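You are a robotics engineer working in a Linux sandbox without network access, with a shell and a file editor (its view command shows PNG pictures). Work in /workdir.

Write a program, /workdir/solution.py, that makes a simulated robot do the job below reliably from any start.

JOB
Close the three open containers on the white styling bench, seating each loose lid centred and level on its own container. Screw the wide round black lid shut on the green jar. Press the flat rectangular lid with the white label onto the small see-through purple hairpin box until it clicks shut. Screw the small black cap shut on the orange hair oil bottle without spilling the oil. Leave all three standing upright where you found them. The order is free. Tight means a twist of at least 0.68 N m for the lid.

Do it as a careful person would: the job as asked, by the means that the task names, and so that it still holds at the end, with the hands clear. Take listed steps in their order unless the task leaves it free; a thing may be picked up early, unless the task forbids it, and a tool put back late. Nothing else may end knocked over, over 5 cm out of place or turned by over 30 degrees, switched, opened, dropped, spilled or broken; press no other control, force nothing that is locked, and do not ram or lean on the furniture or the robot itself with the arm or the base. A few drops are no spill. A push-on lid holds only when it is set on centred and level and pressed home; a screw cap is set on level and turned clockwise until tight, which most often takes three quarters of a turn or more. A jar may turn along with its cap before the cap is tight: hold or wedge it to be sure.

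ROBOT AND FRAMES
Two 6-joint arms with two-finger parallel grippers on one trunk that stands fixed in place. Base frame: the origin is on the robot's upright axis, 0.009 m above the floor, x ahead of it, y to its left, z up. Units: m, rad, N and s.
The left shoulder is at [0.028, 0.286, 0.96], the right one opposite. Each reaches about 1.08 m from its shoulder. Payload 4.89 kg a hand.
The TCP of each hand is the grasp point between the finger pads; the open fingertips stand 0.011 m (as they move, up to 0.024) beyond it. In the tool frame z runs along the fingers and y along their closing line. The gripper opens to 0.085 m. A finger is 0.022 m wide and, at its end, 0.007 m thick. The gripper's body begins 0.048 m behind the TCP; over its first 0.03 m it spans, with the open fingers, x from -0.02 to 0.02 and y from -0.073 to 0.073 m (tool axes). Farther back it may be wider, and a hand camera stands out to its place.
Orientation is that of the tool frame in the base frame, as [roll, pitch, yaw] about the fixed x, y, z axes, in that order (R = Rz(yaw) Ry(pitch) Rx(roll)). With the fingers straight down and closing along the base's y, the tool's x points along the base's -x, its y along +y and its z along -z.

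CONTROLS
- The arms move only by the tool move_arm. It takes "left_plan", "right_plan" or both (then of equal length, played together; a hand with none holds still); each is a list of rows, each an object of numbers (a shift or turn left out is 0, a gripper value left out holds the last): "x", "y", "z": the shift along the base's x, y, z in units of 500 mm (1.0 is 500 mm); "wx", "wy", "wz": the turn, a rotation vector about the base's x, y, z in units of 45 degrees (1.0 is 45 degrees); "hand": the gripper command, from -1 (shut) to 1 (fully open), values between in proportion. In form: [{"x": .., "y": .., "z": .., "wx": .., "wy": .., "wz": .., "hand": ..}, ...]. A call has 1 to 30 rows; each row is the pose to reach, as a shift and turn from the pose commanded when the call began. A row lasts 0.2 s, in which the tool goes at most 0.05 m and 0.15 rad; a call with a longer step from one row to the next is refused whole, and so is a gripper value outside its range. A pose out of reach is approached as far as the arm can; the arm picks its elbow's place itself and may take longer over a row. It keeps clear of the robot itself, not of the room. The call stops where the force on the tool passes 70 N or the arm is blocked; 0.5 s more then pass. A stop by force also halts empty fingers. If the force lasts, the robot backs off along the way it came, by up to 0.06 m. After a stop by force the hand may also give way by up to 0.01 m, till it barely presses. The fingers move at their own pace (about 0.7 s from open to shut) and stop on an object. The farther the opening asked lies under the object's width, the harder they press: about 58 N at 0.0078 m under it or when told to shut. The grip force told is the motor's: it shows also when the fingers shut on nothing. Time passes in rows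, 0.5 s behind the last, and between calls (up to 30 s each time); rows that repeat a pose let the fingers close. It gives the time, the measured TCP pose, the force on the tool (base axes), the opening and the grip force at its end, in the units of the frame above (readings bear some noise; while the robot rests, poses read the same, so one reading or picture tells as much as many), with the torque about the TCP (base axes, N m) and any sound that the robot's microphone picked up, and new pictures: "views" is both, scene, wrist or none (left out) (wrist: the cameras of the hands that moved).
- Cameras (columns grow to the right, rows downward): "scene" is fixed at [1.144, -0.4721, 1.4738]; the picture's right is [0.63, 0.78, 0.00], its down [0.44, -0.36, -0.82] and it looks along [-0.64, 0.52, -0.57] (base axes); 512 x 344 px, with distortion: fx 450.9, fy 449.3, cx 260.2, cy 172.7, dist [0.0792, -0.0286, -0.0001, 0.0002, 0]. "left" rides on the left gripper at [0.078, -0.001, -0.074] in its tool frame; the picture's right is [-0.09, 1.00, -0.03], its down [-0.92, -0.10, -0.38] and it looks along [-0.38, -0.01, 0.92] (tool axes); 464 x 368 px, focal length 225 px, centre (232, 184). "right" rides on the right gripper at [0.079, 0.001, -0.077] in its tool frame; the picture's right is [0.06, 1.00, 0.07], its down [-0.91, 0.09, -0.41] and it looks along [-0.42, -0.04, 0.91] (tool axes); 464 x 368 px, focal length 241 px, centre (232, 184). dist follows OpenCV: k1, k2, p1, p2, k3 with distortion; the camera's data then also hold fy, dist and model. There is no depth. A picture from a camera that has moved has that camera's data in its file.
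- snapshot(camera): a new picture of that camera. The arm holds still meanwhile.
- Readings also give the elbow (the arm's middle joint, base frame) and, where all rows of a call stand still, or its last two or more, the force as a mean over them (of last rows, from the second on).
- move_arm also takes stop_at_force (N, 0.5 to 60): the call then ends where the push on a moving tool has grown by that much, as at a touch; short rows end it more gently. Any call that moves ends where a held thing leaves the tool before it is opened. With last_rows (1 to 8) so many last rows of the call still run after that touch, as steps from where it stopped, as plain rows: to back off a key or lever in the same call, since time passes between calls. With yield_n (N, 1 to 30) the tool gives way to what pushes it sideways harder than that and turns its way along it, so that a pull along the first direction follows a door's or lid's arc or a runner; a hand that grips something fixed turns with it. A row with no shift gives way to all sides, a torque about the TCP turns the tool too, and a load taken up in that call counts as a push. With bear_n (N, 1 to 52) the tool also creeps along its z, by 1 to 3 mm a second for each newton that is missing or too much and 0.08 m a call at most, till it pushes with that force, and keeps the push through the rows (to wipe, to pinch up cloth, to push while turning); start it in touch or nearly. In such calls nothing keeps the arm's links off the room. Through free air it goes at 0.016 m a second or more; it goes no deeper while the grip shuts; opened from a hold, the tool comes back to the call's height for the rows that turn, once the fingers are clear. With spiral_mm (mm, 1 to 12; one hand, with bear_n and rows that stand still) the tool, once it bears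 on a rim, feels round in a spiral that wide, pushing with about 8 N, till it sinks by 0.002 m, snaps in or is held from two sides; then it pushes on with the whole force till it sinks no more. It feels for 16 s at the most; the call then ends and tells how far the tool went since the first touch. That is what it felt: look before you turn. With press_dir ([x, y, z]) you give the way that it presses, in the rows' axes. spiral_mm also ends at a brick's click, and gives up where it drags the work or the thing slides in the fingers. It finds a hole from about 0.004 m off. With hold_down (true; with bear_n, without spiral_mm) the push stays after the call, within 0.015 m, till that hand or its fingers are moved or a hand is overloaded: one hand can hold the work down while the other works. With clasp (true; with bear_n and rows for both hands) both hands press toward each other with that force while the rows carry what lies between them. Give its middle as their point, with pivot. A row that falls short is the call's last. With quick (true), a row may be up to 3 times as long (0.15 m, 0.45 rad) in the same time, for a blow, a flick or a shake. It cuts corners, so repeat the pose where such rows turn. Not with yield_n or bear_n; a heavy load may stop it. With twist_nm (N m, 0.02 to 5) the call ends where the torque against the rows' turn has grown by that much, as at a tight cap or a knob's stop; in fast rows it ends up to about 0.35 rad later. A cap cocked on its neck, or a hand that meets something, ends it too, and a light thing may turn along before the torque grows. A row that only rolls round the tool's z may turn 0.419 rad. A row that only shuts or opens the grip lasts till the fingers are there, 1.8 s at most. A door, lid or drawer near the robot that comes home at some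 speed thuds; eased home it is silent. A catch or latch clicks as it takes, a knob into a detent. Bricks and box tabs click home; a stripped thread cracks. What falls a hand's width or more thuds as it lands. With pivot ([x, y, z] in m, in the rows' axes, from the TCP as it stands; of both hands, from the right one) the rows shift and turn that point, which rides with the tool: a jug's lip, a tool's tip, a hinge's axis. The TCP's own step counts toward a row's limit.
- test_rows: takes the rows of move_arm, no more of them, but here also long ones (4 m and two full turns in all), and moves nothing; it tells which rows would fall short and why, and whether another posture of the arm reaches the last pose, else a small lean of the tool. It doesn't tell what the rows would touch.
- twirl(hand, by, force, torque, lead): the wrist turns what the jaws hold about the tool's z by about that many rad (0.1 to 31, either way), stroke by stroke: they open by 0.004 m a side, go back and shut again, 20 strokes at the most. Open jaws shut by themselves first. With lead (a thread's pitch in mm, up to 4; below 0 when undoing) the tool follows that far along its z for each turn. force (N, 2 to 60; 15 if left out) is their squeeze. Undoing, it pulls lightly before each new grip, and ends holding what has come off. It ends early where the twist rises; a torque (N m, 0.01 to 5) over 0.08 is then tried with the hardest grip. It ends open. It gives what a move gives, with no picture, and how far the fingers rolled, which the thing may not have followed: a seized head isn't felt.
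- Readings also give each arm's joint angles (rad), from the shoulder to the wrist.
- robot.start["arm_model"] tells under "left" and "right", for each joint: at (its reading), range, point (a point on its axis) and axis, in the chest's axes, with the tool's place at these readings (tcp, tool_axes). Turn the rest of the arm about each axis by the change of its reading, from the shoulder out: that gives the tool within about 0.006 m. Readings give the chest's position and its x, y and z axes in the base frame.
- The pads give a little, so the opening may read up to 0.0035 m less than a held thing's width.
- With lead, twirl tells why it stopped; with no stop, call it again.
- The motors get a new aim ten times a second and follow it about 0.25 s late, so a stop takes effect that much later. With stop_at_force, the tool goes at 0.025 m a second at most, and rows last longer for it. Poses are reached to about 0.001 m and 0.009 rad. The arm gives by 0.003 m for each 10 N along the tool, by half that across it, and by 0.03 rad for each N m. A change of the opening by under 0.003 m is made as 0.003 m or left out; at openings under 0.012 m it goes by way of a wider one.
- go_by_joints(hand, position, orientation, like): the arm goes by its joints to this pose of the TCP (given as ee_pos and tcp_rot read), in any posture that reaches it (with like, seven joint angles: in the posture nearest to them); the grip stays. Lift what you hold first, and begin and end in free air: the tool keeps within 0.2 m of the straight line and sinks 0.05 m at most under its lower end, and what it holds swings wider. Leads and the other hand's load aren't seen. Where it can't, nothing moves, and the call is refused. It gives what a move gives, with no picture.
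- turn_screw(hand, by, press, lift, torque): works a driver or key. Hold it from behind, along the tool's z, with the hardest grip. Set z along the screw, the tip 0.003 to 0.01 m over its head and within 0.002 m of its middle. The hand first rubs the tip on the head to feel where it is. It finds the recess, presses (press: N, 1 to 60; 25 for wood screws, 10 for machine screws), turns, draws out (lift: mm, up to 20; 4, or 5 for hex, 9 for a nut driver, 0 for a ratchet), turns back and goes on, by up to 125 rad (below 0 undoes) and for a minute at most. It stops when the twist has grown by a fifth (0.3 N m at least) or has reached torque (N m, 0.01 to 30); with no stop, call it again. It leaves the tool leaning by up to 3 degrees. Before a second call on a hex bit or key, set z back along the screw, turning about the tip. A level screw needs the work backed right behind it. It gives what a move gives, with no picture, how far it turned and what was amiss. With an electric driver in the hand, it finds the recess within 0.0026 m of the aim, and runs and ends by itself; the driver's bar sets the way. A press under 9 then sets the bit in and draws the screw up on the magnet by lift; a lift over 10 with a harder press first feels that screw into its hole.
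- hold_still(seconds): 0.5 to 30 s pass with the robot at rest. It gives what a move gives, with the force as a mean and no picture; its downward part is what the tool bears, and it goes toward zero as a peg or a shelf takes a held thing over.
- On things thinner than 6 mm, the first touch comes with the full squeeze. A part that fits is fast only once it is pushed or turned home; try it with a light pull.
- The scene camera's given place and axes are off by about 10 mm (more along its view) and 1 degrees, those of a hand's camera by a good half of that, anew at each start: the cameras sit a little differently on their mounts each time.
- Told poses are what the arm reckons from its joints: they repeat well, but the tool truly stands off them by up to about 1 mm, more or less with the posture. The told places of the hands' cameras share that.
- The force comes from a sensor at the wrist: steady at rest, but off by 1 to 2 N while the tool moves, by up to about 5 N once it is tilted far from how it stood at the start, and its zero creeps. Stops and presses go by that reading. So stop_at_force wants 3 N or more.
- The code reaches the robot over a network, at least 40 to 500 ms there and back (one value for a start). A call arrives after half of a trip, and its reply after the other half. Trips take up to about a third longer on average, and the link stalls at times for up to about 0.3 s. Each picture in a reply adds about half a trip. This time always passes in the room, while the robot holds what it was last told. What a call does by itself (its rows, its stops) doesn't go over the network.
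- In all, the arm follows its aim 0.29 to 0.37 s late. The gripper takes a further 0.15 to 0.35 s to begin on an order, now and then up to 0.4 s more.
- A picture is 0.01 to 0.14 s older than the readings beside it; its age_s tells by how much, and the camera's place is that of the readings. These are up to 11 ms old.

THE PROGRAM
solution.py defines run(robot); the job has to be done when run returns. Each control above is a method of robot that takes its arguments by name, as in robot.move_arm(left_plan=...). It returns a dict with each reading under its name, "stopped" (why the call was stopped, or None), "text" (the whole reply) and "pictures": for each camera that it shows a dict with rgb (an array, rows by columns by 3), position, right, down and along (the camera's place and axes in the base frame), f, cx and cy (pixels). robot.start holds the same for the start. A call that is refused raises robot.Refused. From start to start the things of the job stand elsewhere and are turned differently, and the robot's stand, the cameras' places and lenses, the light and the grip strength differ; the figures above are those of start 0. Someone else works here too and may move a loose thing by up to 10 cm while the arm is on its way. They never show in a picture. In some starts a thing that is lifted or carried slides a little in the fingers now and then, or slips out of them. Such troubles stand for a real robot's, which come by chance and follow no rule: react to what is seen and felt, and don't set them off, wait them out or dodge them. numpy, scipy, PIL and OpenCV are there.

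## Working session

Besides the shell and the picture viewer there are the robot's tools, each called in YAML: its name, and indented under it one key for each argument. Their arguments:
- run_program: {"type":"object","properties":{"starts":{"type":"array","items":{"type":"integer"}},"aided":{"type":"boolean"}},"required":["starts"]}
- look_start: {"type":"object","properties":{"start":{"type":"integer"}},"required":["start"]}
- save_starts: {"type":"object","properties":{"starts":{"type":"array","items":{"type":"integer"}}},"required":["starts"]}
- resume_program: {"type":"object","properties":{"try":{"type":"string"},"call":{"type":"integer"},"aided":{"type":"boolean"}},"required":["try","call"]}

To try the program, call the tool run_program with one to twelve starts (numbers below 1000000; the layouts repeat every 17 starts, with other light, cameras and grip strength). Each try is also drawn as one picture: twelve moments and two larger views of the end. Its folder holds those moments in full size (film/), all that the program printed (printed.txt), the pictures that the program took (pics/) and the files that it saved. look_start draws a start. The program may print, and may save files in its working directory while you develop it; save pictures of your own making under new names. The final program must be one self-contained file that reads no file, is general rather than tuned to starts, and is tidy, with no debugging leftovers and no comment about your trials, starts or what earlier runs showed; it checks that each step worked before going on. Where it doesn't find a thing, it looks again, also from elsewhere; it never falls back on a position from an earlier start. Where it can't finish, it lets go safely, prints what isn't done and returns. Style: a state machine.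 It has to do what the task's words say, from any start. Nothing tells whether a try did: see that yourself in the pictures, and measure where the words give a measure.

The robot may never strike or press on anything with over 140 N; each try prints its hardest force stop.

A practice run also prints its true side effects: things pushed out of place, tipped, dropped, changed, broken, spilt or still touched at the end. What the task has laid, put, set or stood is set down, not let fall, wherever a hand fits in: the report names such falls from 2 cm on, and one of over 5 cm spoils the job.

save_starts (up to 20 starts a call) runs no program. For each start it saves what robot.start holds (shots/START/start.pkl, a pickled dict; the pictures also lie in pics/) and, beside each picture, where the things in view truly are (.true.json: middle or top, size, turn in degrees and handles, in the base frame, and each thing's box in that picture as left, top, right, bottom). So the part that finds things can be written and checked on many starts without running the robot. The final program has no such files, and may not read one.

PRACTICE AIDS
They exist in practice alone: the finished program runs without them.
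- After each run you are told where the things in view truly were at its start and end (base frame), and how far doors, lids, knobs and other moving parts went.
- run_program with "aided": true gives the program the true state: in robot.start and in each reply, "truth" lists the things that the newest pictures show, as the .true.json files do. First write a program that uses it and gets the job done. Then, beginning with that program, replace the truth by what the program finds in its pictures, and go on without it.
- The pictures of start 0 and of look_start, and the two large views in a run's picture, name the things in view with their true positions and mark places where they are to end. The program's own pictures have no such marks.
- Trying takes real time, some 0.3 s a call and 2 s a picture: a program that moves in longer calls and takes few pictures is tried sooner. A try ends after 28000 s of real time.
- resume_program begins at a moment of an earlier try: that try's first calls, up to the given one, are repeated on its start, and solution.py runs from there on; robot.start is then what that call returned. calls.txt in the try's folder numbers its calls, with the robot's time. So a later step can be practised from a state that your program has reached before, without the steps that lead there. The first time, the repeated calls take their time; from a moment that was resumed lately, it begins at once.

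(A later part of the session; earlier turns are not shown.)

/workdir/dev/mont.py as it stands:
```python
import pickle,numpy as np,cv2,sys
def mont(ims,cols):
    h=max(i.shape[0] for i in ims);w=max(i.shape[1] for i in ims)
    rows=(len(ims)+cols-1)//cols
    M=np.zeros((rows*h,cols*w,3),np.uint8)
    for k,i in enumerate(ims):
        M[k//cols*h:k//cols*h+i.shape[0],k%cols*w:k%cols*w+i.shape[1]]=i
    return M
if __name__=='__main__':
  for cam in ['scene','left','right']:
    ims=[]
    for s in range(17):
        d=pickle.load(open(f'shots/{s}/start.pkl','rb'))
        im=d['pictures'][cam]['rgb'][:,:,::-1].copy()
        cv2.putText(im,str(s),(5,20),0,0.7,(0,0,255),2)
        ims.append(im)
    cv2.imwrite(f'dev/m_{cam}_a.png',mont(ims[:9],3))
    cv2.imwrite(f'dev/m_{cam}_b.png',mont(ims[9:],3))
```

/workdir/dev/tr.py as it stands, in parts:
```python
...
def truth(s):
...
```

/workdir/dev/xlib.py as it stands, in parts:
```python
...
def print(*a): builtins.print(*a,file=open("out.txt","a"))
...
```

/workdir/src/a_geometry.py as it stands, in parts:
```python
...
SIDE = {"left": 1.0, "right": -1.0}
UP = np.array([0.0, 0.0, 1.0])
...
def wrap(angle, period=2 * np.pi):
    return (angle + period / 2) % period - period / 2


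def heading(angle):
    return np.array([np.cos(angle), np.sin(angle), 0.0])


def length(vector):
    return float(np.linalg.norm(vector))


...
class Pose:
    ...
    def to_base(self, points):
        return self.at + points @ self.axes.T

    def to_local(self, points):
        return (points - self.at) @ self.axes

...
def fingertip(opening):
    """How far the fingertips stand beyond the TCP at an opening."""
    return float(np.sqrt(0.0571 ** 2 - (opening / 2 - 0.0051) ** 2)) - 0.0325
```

```bash
cd /workdir; python3 - <<'E'
import pickle,cv2,sys
sys.path.insert(0,'dev')
from mont import mont
ims=[]
for s,sl in ((7,slice(0,14)),(11,slice(4,6))):
  L=pickle.load(open(f'runs/011_start{s}/log.pkl','rb'))
  a=[p['rgb'][:,:,::-1] for tag,r in L[1:] if tag in('high','survey') for c,p in r['pictures'].items()]
  ims+=a[sl]
cv2.imwrite('dev/a.png',cv2.resize(mont(ims,4),None,fx=0.85,fy=0.85,interpolation=cv2.INTER_AREA))
E
```

```text
(no output)
```

View /workdir/dev/a.png

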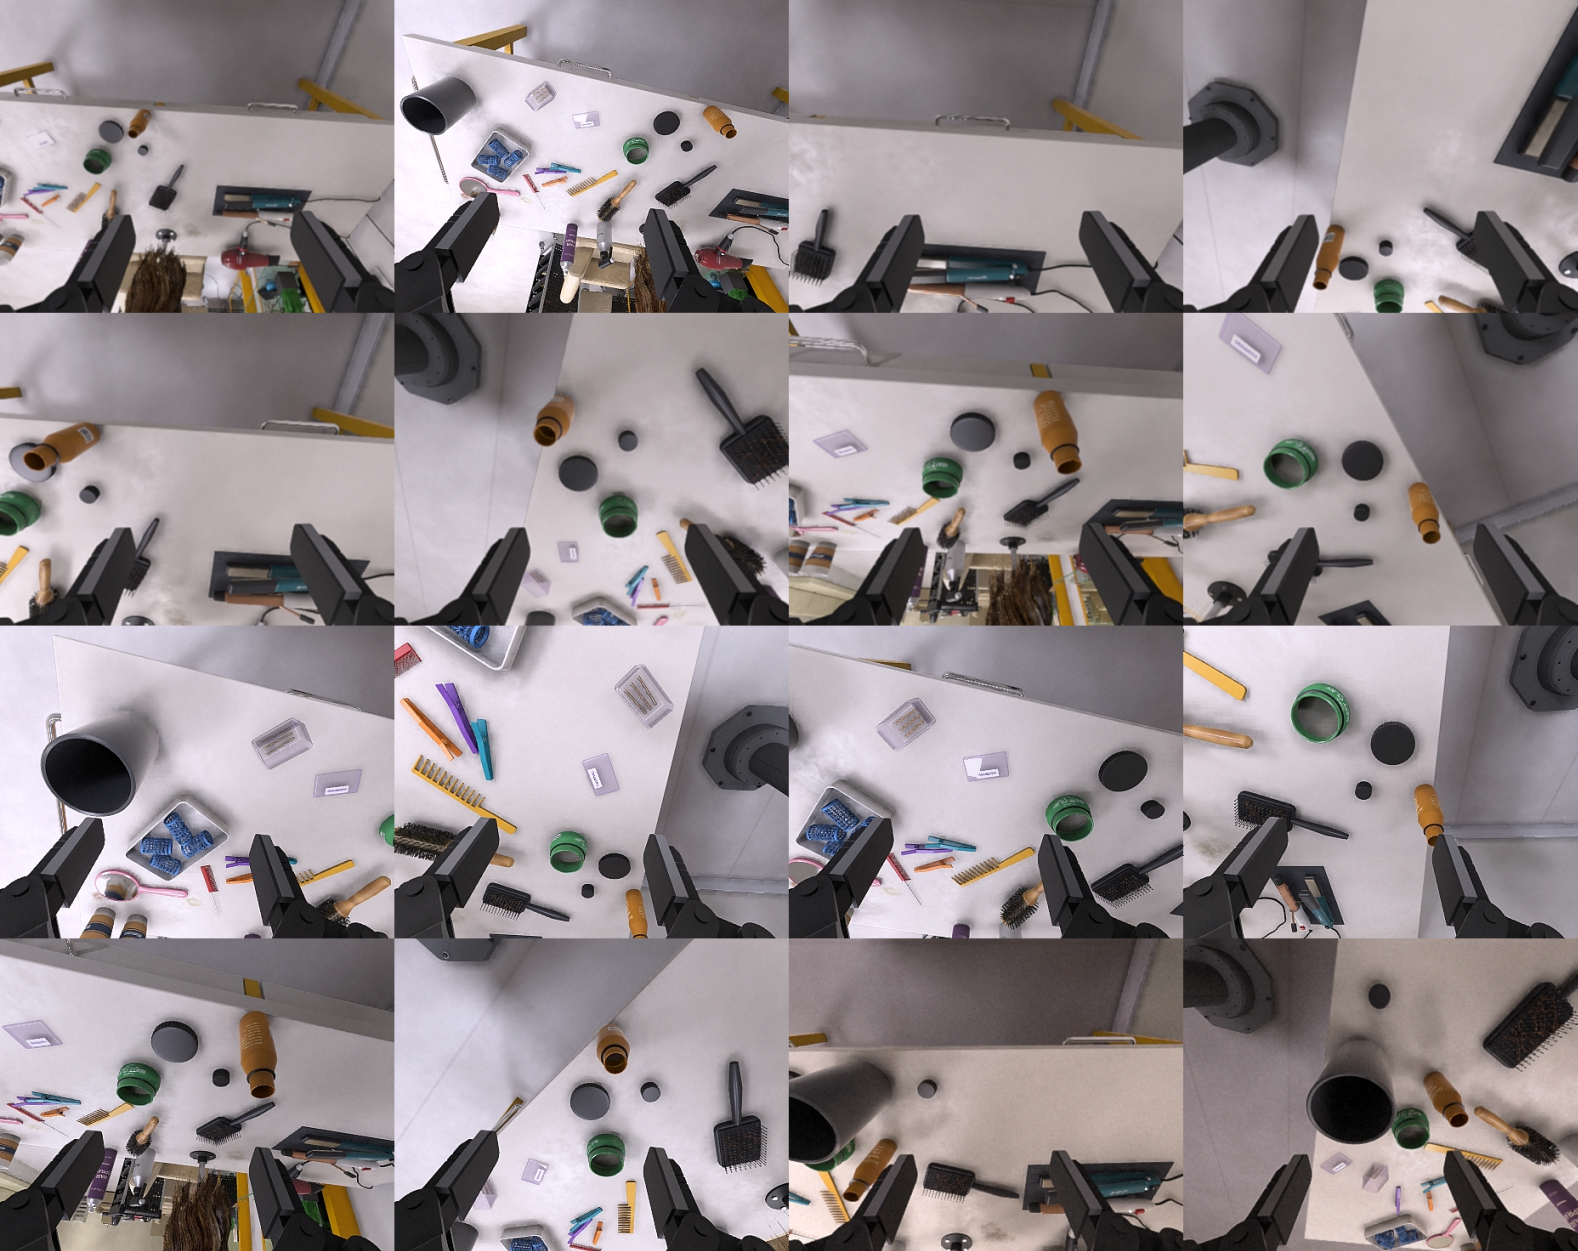

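```bash
cd /workdir; cat > src/b_view.py <<'E'
# --------------------------------------------------------------------------
# Pictures
# --------------------------------------------------------------------------

def corners(xs, ys, zs):
    return np.array([[x, y, z] for x in xs for y in ys for z in zs])


def finger_blocks(opening, pad):
    """Convex blocks, in the tool frame, that cover the fingers and the palm."""
    tip, half = fingertip(opening), opening / 2
    blocks = [corners((-0.02, 0.018 + pad), (-0.045, 0.045), (-0.07, -0.047 + pad))]
    for sign in (-1, 1):
        end = corners((-0.011 - pad, 0.011 + pad), (half - pad, half + 0.014 + pad), (tip - 0.038, tip + pad))
        joint = corners((-0.02, 0.02 + pad), (half - pad, half + 0.033 + pad), (tip - 0.036 + pad,))
        root = corners((-0.02, 0.02 + pad), (0.0, 0.075), (-0.07,))
        blocks += [end * [1, sign, 1], np.vstack([joint, root]) * [1, sign, 1]]
    return blocks


def sample(image, pixels, outside=np.nan):
    """Values of an image at sub-pixel places."""
    flat = np.ascontiguousarray(pixels, np.float32).reshape(-1, pixels.shape[-2], 2)
    values = cv2.remap(image.astype(np.float32, copy=False), flat, None, cv2.INTER_LINEAR,
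                       borderMode=cv2.BORDER_CONSTANT, borderValue=(outside,) * 4)
    return values.reshape(pixels.shape[:-1] + image.shape[2:])


class View:
    """A picture from a hand camera. `mount` is that camera's correction, shared by its views."""

    def __init__(self, picture, tool, opening, mount):
        self.rgb = np.asarray(picture["rgb"], np.float32)
        self.focal = np.array([picture["f"], picture.get("fy", picture["f"])])
        self.centre = np.array([picture["cx"], picture["cy"]]) - 0.5
        axes = np.column_stack([picture["right"], picture["down"], picture["along"]])
        self.told = Pose(np.array(picture["position"], float), Rotation.from_matrix(axes).as_matrix())
        self.tool, self.opening, self.mount = tool, opening, mount

    @property
    def camera(self):
        return Pose(self.told.to_base(self.mount[:3]), self.told.axes @ cv2.Rodrigues(self.mount[3:])[0])

    def project(self, points):
        local = self.camera.to_local(points)
        return self.centre + self.focal * local[..., :2] / np.maximum(local[..., 2:], 0.005)

    def ray(self, pixel):
        way = self.camera.axes @ np.append((pixel - self.centre) / self.focal, 1.0)
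        return way / length(way)

    def cover(self, blocks):
        """Mask of the pixels that some convex blocks cover."""
        mask = np.zeros(self.rgb.shape[:2], np.uint8)
        for block in blocks:
            pixels = np.clip(self.project(block), -20000, 20000)
            cv2.fillConvexPoly(mask, cv2.convexHull(np.round(pixels).astype(np.int32)), 1)
        return mask > 0

    def fingers(self):
        pad = 0.0015 if self.mount.any() else 0.008
        return self.cover([self.tool.to_base(block) for block in finger_blocks(self.opening, pad)])

    @cached_property
    def tone(self):
        """Colours relative to the white of the bench."""
        smooth = cv2.GaussianBlur(self.rgb, (0, 0), 0.7)
        light = smooth.mean(axis=2)
        low, high = np.percentile(light, [70, 92])
        white = np.median(smooth[(light >= low) & (light <= high)], axis=0)
        return smooth / np.maximum(white, 1.0)

    @cached_property
    def tints(self):
        """For each colour, an image that is high on things of that colour and low on the bench."""
        red, green, blue = np.moveaxis(self.tone, 2, 0)
        return {"black": 1 - (red + green + blue) / 3,
                "green": 3 * (green - red) + 0.3 * (1 - red),
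                "orange": 2 * (red - blue),
                "purple": 4 * (red + blue - 2 * green) + 1.5 * (1 - green)}

    @cached_property
    def masks(self):
        """For each colour, the pixels that have it."""
        tone = cv2.GaussianBlur(self.tone, (0, 0), 0.8)
        light = tone.mean(axis=2)
        red, green, blue = np.moveaxis(tone, 2, 0) / (light + 0.06)
        spread = np.ptp(tone, axis=2) / (light + 0.06)
        vivid = spread > 0.25
        lilac = ((red + blue) / 2 - green > 0.03) & (blue > red - 0.01) & (red > green) & (light > 0.4)
        return {"black": (light < 0.36) & (spread < 0.35),
                "green": (green - red > 0.3) & (green - blue > 0.22),
                "orange": (red - green > 0.35) & (red - blue > 0.8) & (green > blue),
                "purple": lilac & ~ndimage.binary_dilation(vivid, iterations=3),
                "vivid": vivid}


E
cat > dev/vl.py <<'E'
import pickle,sys,glob,time
sys.path.insert(0,'/workdir/dev')
from mont import mont
for f in sorted(glob.glob('/workdir/src/[a-e]_*.py')): exec(compile(open(f).read(),f,'exec'))
NAMES={'jar':'hair clay jar','bottle':'hair oil bottle','box':'hairpin box','box lid':'hairpin box lid','jar lid':'jarlid','cap':'cap'}
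def load(d):
    L=pickle.load(open(d+'/log.pkl','rb')); T=pickle.load(open(d+'/truth.pkl','rb'))
    M={h:np.zeros(6) for h in SIDE}; V=[]
    for tag,r in L:
        for h,p in r['pictures'].items():
            if h=='scene': continue
            v=View(p,Pose(np.array(r[h+'_ee_pos']),Rotation.from_euler('xyz',r[h+'_tcp_rot']).as_matrix()),r[h+'_gripper_width'],M[h]); v.tag=tag; v.side=h; V.append(v)
    return V,T,M
E
cat > dev/v4.py <<'E'
from vl import *
ims=[]
for s in (0,3,7,9,11,14):
    V,T,M=load(f'runs/011_start{s}'); V=[v for v in V if v.tag in('high','survey')]
    tz=T['hair clay jar']['foot_top_z'][0]
    xs,ys=np.arange(0.58,1.15,0.003),np.arange(-0.8,0.65,0.003)
    P=np.stack(np.meshgrid(xs,ys,[tz+0.008],indexing='ij'),-1)[:,:,0]
    A=[];B=[]
    for v in V:
        t=v.tone.copy(); f=v.fingers(); t[f]=np.nan; px=v.project(P); A.append(sample(t,px))
        m=v.masks; c=np.zeros_like(t); c[m['black']]=(0.5,0.5,0.5); c[m['green']]=(0,1,0); c[m['orange']]=(1,0.5,0); c[m['purple']]=(1,0,1); c[f]=np.nan
        B.append(sample(c,px))
    ims+=[np.clip(np.nan_to_num(np.nanmedian(A,0))*220,0,255).astype(np.uint8)[:,:,::-1],(np.nan_to_num(np.nanmean(B,0))*255).astype(np.uint8)[:,:,::-1]]
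cv2.imwrite('dev/a.png',mont(ims,4))
E
python3 -W ignore dev/v4.py
```

```text
(no output)
```

View /workdir/dev/a.png

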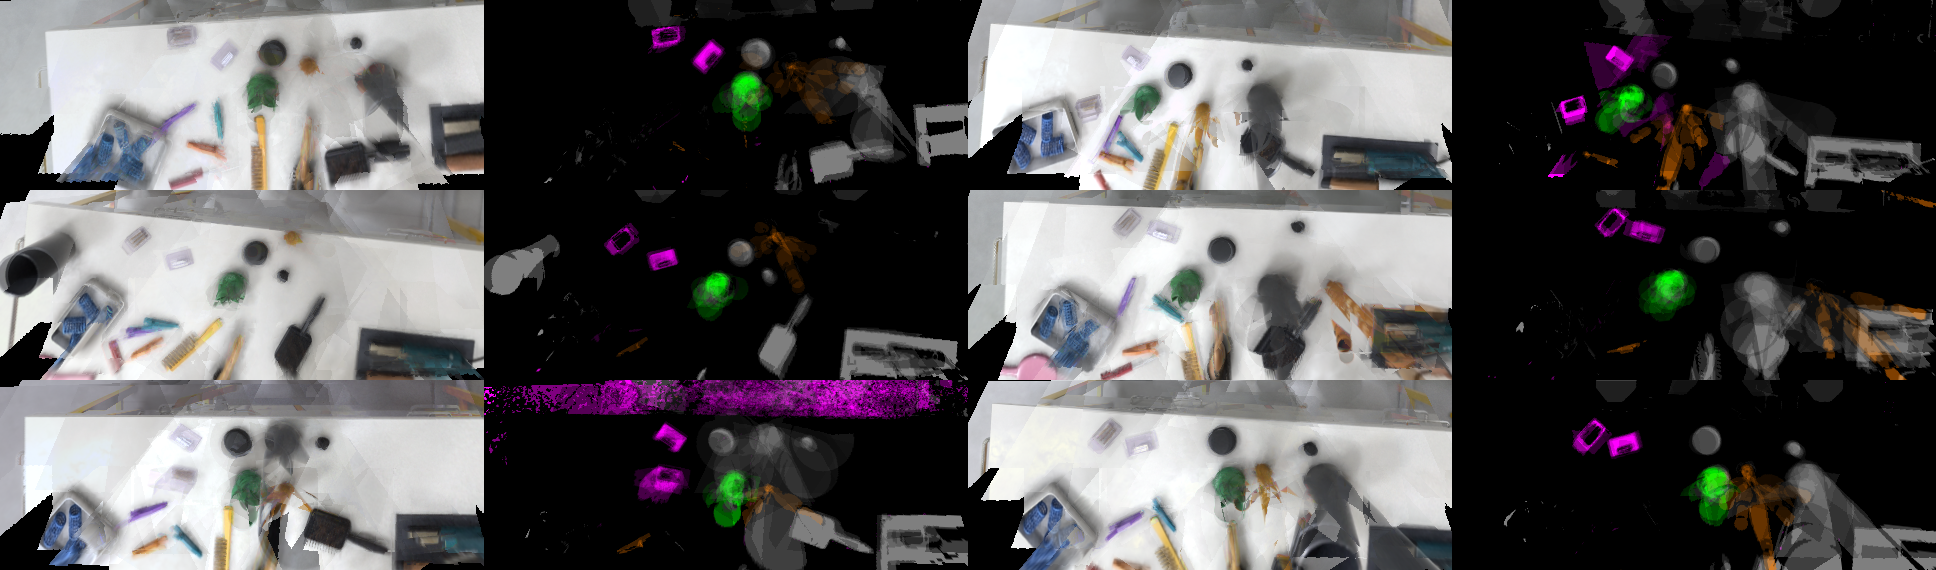

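```bash
cd /workdir; cat > src/c_fit.py <<'E'
# --------------------------------------------------------------------------
# The things of the job, and fitting their outlines to pictures
# --------------------------------------------------------------------------

@dataclass(frozen=True)
class Kind:
    """`rings` is the side profile: (share of the height, share of the width), from the foot up."""
    colour: str
    width: float
    height: float
    rings: tuple
    long_side: float = 0.0  # in widths; 0 for round things


KINDS = {
    "jar": Kind("green", 0.080, 0.054, ((0, .88), (.07, .955), (.25, 1), (.42, .985), (.57, .93), (.68, .85),
                                        (.74, .86), (.8, .82), (1, .835))),
    "bottle": Kind("orange", 0.0425, 0.130, ((0, .9), (.025, 1), (.62, 1), (.7, .92), (.83, .62), (.86, .6), (1, .62))),
    "jar lid": Kind("black", 0.074, 0.015, ((0, 1), (.92, 1), (1, .975))),
    "cap": Kind("black", 0.032, 0.020, ((0, 1), (.94, 1), (1, .94))),
    "box": Kind("purple", 0.0467, 0.041, ((0, .9), (1, 1)), 1.63),
    "box lid": Kind("purple", 0.0487, 0.007, ((0, 1), (1, 1)), 1.605),
}
X, Y, FOOT, WIDTH, HEIGHT, YAW, LONG_SIDE, TILT_X, TILT_Y = range(9)
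RING_POINTS = 32
RING_WAYS = np.array([heading(2 * np.pi * (k + 0.5) / RING_POINTS)[:2] for k in range(RING_POINTS)])


class Thing:
    """A thing's place and size, as one vector that the fit can adjust."""

    def __init__(self, name, foot, yaw=0.0):
        self.name, self.kind = name, KINDS[name]
        self.values = np.array([*foot, self.kind.width, self.kind.height, yaw, self.kind.long_side, 0.0, 0.0])

    foot = property(lambda self: self.values[:3].copy())
    top = property(lambda self: self.foot + self.height * UP)
    width = property(lambda self: float(self.values[WIDTH]))
    height = property(lambda self: float(self.values[HEIGHT]))
    yaw = property(lambda self: float(self.values[YAW]))
    tilt = property(lambda self: length(self.values[TILT_X:]))
    is_round = property(lambda self: not self.kind.long_side)
    radius = property(lambda self: self.width / 2 * float(np.hypot(1.0, self.values[LONG_SIDE])))

    def moved(self, foot, yaw=None):
        """An upright copy at another place."""
        other = Thing(self.name, foot)
        other.values[WIDTH:TILT_X] = self.values[WIDTH:TILT_X]
        other.values[YAW] = self.yaw if yaw is None else yaw
        return other

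    def frame(self):
        tilt = cv2.Rodrigues(np.append(self.values[TILT_X:], 0.0))[0]
        return Pose(self.foot, tilt @ cv2.Rodrigues(self.yaw * UP)[0])

    def vertices(self, pad=0.0):
        levels, shares = np.array(self.kind.rings).T
        half = shares[:, None, None] * self.width / 2 + pad
        if self.is_round:
            flat = half * RING_WAYS
        else:
            corner = 0.06 * self.width
            extra = np.array([(self.values[LONG_SIDE] - 1) * self.width / 2, 0.0])
            flat = np.sign(RING_WAYS) * (half + extra - corner) + corner * RING_WAYS
        heights = np.repeat(levels * (self.height + pad), RING_POINTS)
        return self.frame().to_base(np.column_stack([flat.reshape(-1, 2), heights]))

    def distance(self, points):
        """About how far points lie outside the thing."""
        local = self.frame().to_local(points)
        if self.is_round:
            levels, shares = np.array(self.kind.rings).T
            beside = np.hypot(local[..., 0], local[..., 1])
            beside = beside - np.interp(local[..., 2] / self.height, levels, shares) * self.width / 2
        else:
            gap = np.abs(local[..., :2]) - np.array([self.values[LONG_SIDE], 1.0]) * self.width / 2
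            beside = np.linalg.norm(np.maximum(gap, 0), axis=-1) + np.minimum(gap.max(axis=-1), 0)
        above = local[..., 2] - self.height
        return np.hypot(np.maximum(beside, 0), np.maximum(above, 0)) + np.minimum(np.maximum(beside, above), 0)


class Outline:
    """The edge points that a view shows near a thing's expected outline."""

    def __init__(self, view, thing, hidden, reach):
        self.view, self.thing = view, thing
        pixels = view.project(thing.vertices())
        first = cv2.convexHull(pixels.astype(np.float32), returnPoints=False)[:, 0]
        second = np.roll(first, -1)
        sides = pixels[second] - pixels[first]
        spans = np.linalg.norm(sides, axis=1) + 1e-9
        ends = np.cumsum(spans)
        spots = np.linspace(0, ends[-1], int(np.clip(ends[-1] / 2.5, 16, 120)), endpoint=False)
        side = np.searchsorted(ends, spots, side="right")
        first, second = first[side], second[side]
        share = (1 - (ends[side] - spots) / spans[side])[:, None]
        expected = pixels[first] + share * sides[side]
        normals = sides[side][:, ::-1] * [1, -1] / spans[side][:, None]
        normals *= np.sign(np.sum(normals * (expected - pixels.mean(axis=0)), axis=1))[:, None]

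        steps = np.arange(-reach - 1.5, reach + 1.6, 0.5)
        probes = expected[:, None] + steps[:, None] * normals[:, None]
        profile = sample(view.tints[thing.kind.colour], probes)
        usable = np.abs(first // RING_POINTS - second // RING_POINTS) <= 1
        usable &= np.isfinite(profile).all(axis=1)
        usable &= sample(hidden, probes[:, np.abs(steps) < 2], 1.0).max(axis=1) < 0.5
        fall = np.nan_to_num(profile[:, :-4] - profile[:, 4:])
        steps = steps[2:-2]
        best = 1 + np.argmax((fall * (1 - 0.3 * (steps / reach) ** 2))[:, 1:-1], axis=1)
        before, peak, after = (fall[np.arange(len(best)), best + k] for k in (-1, 0, 1))
        offset = steps[best] + 0.25 * (after - before) / np.maximum(2 * peak - before - after, 1e-6)
        found = usable & (peak > 0.05) & (peak >= np.maximum(before, after))

        self.in_view, self.usable = float(usable.mean()), int(usable.sum())
        self.first, self.second, self.share = first[found], second[found], share[found]
        self.normals = normals[found]
        self.edge = (expected + offset[:, None] * normals)[found]

    def misfit(self):
        """How many pixels the thing's outline now lies outside each edge point."""
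        vertices = self.thing.vertices()
        points = vertices[self.first] * (1 - self.share) + vertices[self.second] * self.share
        return np.sum((self.view.project(points) - self.edge) * self.normals, axis=1)

    def support(self):
        """The share of the visible outline that lies on an edge."""
        return float(np.sum(np.abs(self.misfit()) < 1.2) / max(self.usable, 1))


class Unknown:
    """One number to fit. It may stand in several vectors; `spread` says how far it may stray."""

    def __init__(self, vectors, index, spread):
        self.vectors, self.index, self.spread = vectors, index, spread
        self.change = 0.0

    def add(self, amount):
        self.change += amount
        for vector in self.vectors:
            vector[self.index] += amount

    def affects(self, outline):
        return any(v is outline.thing.values or v is outline.view.mount for v in self.vectors)


def unknowns_of(thing, spreads):
    return [Unknown([thing.values], index, spread) for index, spread in spreads.items()
            if not (thing.is_round and index in (YAW, LONG_SIDE))]


def adjust(outlines, unknowns, tolerance):
    """One robust Gauss-Newton step, in units of each unknown's spread."""
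    slopes, misfits, weights = [], [], []
    for outline in outlines:
        misfit = outline.misfit()
        slope = np.zeros((len(misfit), len(unknowns)))
        for column, unknown in enumerate(unknowns):
            if unknown.affects(outline):
                unknown.add(1e-3 * unknown.spread)
                slope[:, column] = (outline.misfit() - misfit) / 1e-3
                unknown.add(-1e-3 * unknown.spread)
        slopes.append(slope)
        misfits.append(misfit)
    slope, misfit = np.vstack(slopes), np.concatenate(misfits)
    strayed = np.array([unknown.change / unknown.spread for unknown in unknowns])
    step = np.zeros(len(unknowns))
    for _ in range(8):
        weight = (1 + ((misfit + slope @ step) / tolerance) ** 2) ** -2 / tolerance ** 2
        weighted = slope.T * weight
        step = -np.linalg.solve(weighted @ slope + np.eye(len(step)), weighted @ misfit + strayed)
    for unknown, amount in zip(unknowns, step):
        unknown.add(amount * unknown.spread)


def fit(pairs, unknowns, others=(), reaches=(10, 10, 7, 5, 3, 2.5, 2.5)):
    """Fits the unknowns to (view, thing) pairs and returns the outlines as they then lie."""
    hidden = [(view.fingers() | view.cover([o.vertices() for o in others if o.name != thing.name])).astype(np.float32)
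              for view, thing in pairs]

    def outlines(reach):
        return [Outline(view, thing, mask, reach) for (view, thing), mask in zip(pairs, hidden)]

    for reach in reaches:
        adjust(outlines(reach), unknowns, 0.4 * reach)
    return outlines(2.5)


def support(outlines):
    """How well a thing shows in those views that hold a fair part of it."""
    shares = [outline.support() for outline in outlines if outline.in_view > 0.3]
    return float(np.mean(shares)) if shares else 0.0


E
cat >> dev/vl.py <<'E'
def tthing(n,t):
    th=Thing(n,[*t['centre'][:2],t['foot_top_z'][0]],np.radians(t['yaw']) if 'box' in n else 0); return th
def err(th,t):
    e=f"{th.name}: d=({(th.foot[0]-t['centre'][0])*1e3:.1f},{(th.foot[1]-t['centre'][1])*1e3:.1f},{(th.foot[2]-t['foot_top_z'][0])*1e3:.1f}) w{(th.width-t['size'][1])*1e3:+.1f} top{(th.top[2]-t['foot_top_z'][1])*1e3:+.1f}"
    if not th.is_round: e+=f" yaw{np.degrees(wrap(th.yaw-np.radians(t['yaw']),np.pi)):+.1f} L{(th.width*th.values[LONG_SIDE]-t['size'][0])*1e3:+.1f}"
    return e
def crop(o,size=230):
    v=o.view; px=v.project(o.thing.vertices()); c=(px.min(0)+px.max(0))/2; r=np.ptp(px,axis=0).max()/2*1.3+4; k=size/2/r
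    A=np.array([[k,0,size/2-k*c[0]],[0,k,size/2-k*c[1]]]); im=cv2.warpAffine(v.rgb.astype(np.uint8)[:,:,::-1],A,(size,size),flags=cv2.INTER_CUBIC)
    f=lambda p:np.round(((p-c)*k+size/2)*16).astype(np.int32)
    cv2.polylines(im,[cv2.convexHull(f(px))],True,(255,255,0),1,cv2.LINE_AA,4)
    for p in f(o.edge): cv2.circle(im,tuple(int(a) for a in p),14,(0,0,255),-1,cv2.LINE_AA,4)
    cv2.putText(im,f'{o.support():.2f} {o.in_view:.2f}',(2,12),0,0.45,(255,0,0)); return im
E
cat > dev/v5.py <<'E'
from vl import *
ims=[]
for s in (0,1,3,5,7,9,11,14):
    V,T,M=load(f'runs/011_start{s}'); S=[v for v in V if v.tag in('high','survey')]
    th={n:tthing(n,T[NAMES[n]]) for n in NAMES}
    rng=np.random.default_rng(s)
    for t in th.values(): t.values[:2]+=rng.normal(0,0.003,2); t.values[2]+=0.005
    R=[t for t in th.values() if t.is_round]
    U=[Unknown([M[h]],i,0.006 if i<3 else 0.012) for h in M for i in range(6)]+[Unknown([t.values for t in th.values()],FOOT,0.02)]
    for t in R: U+=unknowns_of(t,{X:.02,Y:.02,WIDTH:.1*t.width,HEIGHT:.12*t.height})
    t0=time.time()
    O=fit([(v,t) for v in S for t in R],U,R,(12,12,10,8,6,4,3,2.5,2.5))
    print(s,round(time.time()-t0,1),*[(h,(M[h][:3]*1e3).round(1).tolist(),np.degrees(M[h][3:]).round(2).tolist()) for h in M],'med',np.median(np.abs(np.concatenate([o.misfit() for o in O]))).round(2))
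    print('   ',' | '.join(err(t,T[NAMES[t.name]])+f" s{support([o for o in O if o.thing is t]):.2f}" for t in R))
    for n in ('box','box lid'):
        t=th[n]; o=fit([(v,t) for v in S],unknowns_of(t,{X:.02,Y:.02,WIDTH:.1*t.width,HEIGHT:.12*t.height,YAW:0.3,LONG_SIDE:0.05}),th.values()); O+=o
        print('   ',err(t,T[NAMES[n]]),f's{support(o):.2f}',end='')
    print()
    if s in (0,7,11,14):
        for n in NAMES: ims.append(crop(max([o for o in O if o.thing.name==n],key=lambda o:o.usable)))
cv2.imwrite('dev/a.png',mont(ims,6))
E
python3 -W ignore dev/v5.py
```

```text
0 0.7 ('left', [-0.2, -7.3, 8.4], [0.23, -0.07, 0.18]) ('right', [-0.2, 5.6, -1.8], [0.3, 0.73, -0.12]) med 0.18
    jar: d=(0.2,-0.9,0.8) w+2.3 top-1.0 s0.83 | bottle: d=(0.3,-0.5,0.8) w-1.2 top+0.7 s0.83 | jar lid: d=(0.3,-0.4,0.8) w-0.4 top+0.3 s0.88 | cap: d=(-0.5,-0.7,0.8) w-1.1 top-0.8 s0.91
    box: d=(-1.1,0.7,0.8) w+1.9 top-2.4 yaw-0.5 L+1.7 s0.65    box lid: d=(-0.2,0.2,0.8) w+0.0 top-2.0 yaw-0.3 L-0.8 s0.88
1 0.7 ('left', [6.4, -0.0, 0.6], [-0.25, 0.36, -0.0]) ('right', [-2.9, -1.2, 13.3], [-0.18, 0.14, -0.16]) med 0.18
    jar: d=(0.4,0.3,0.2) w+2.2 top-1.0 s0.81 | bottle: d=(1.0,0.5,0.2) w-0.4 top-1.5 s0.78 | jar lid: d=(0.4,-0.3,0.2) w+0.6 top-1.4 s0.94 | cap: d=(0.6,0.4,0.2) w-0.5 top-1.3 s0.94
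    box: d=(-1.1,-0.3,0.2) w+1.8 top-0.6 yaw+0.3 L-0.8 s0.61    box lid: d=(0.7,0.3,0.2) w+0.5 top-2.0 yaw+0.5 L+0.4 s0.92
3 0.6 ('left', [-1.8, 1.4, 7.2], [-0.01, 0.8, 0.03]) ('right', [-1.5, 0.4, 1.4], [0.63, 0.21, -0.22]) med 0.13
    jar: d=(-0.7,-0.1,-0.2) w+1.9 top-1.0 s0.90 | bottle: d=(-0.2,-0.3,-0.2) w-0.4 top-0.3 s0.87 | jar lid: d=(-0.6,0.4,-0.2) w+0.9 top-1.4 s0.97 | cap: d=(-0.6,0.1,-0.2) w+0.1 top-0.7 s0.92
    box: d=(-0.8,0.0,-0.2) w+2.3 top-1.9 yaw-0.0 L+1.6 s0.72    box lid: d=(-0.2,-0.3,-0.2) w+0.1 top-2.1 yaw-0.3 L-0.3 s0.92
5 0.6 ('left', [5.6, -0.3, -2.6], [0.05, 0.08, -0.2]) ('right', [-4.2, 6.8, 7.5], [0.16, -0.3, -0.0]) med 0.18
    jar: d=(0.1,0.8,0.9) w+1.7 top-1.0 s0.82 | bottle: d=(0.3,0.3,0.9) w-1.9 top+29.2 s0.63 | jar lid: d=(-0.0,0.7,0.9) w-0.2 top+0.4 s0.92 | cap: d=(0.1,0.5,0.9) w-0.2 top+0.4 s0.97
    box: d=(0.2,1.9,0.9) w+0.7 top-1.0 yaw-0.7 L-1.6 s0.71    box lid: d=(0.1,1.9,0.9) w+0.3 top-0.4 yaw-0.1 L-0.7 s0.87
7 0.6 ('left', [4.6, 1.9, 7.8], [0.35, 0.39, 0.29]) ('right', [-0.1, -5.2, 0.8], [0.1, 0.01, 0.04]) med 0.22
    jar: d=(-0.7,0.3,0.6) w+1.8 top+0.0 s0.86 | bottle: d=(-0.4,-0.5,0.6) w-1.0 top+0.0 s0.84 | jar lid: d=(-0.1,0.2,0.6) w+0.0 top-0.0 s0.93 | cap: d=(-0.3,-0.3,0.6) w-0.9 top-0.5 s0.91
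    box: d=(0.2,0.2,0.6) w+0.8 top-3.6 yaw-0.5 L+2.4 s0.73    box lid: d=(0.5,-0.4,0.6) w+0.5 top-1.8 yaw-0.3 L-0.7 s0.87
9 0.6 ('left', [4.3, 2.3, -2.1], [0.51, -0.2, 0.2]) ('right', [-0.5, -0.7, -23.3], [-0.08, 0.17, 0.31]) med 0.22
    jar: d=(-1.2,0.2,0.6) w+2.4 top-1.8 s0.74 | bottle: d=(-1.1,-0.4,0.6) w-1.2 top+0.8 s0.83 | jar lid: d=(-0.9,0.7,0.6) w+0.3 top-0.9 s0.94 | cap: d=(-0.3,0.2,0.6) w-0.7 top+0.5 s0.92
    box: d=(0.1,0.6,0.6) w+1.6 top-4.6 yaw+0.4 L+3.9 s0.77    box lid: d=(-0.0,0.6,0.6) w+0.1 top-2.3 yaw-0.5 L-0.4 s0.90
11 0.6 ('left', [-1.7, -5.4, 5.2], [0.3, -0.35, 0.15]) ('right', [0.4, -4.2, 6.3], [0.37, -0.54, 0.1]) med 0.2
    jar: d=(0.1,0.1,0.2) w+1.6 top-0.6 s0.56 | bottle: d=(0.2,-0.5,0.2) w-1.6 top-0.3 s0.67 | jar lid: d=(0.1,-0.5,0.2) w+0.3 top-0.5 s0.73 | cap: d=(0.0,0.1,0.2) w-0.4 top-0.7 s0.72
    box: d=(-0.4,-0.8,0.2) w-0.4 top-1.2 yaw-0.3 L+0.6 s0.65    box lid: d=(0.1,-0.5,0.2) w-1.0 top-1.0 yaw-0.1 L-0.6 s0.83
14 0.6 ('left', [-6.3, 2.8, 8.6], [0.2, 0.34, 0.03]) ('right', [-3.0, 2.5, 0.2], [-0.36, 0.38, -0.61]) med 0.16
    jar: d=(-0.6,-0.6,0.9) w+2.8 top-1.4 s0.86 | bottle: d=(-0.4,-1.0,0.9) w-0.6 top+0.8 s0.79 | jar lid: d=(-0.2,-0.8,0.9) w+0.2 top-0.2 s0.94 | cap: d=(0.3,-0.9,0.9) w-0.0 top-0.8 s0.95
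    box: d=(-0.1,-0.4,0.9) w+0.1 top-3.6 yaw-0.3 L+2.0 s0.65    box lid: d=(-0.2,-0.5,0.9) w-0.5 top-1.5 yaw-0.4 L-0.9 s0.92
```

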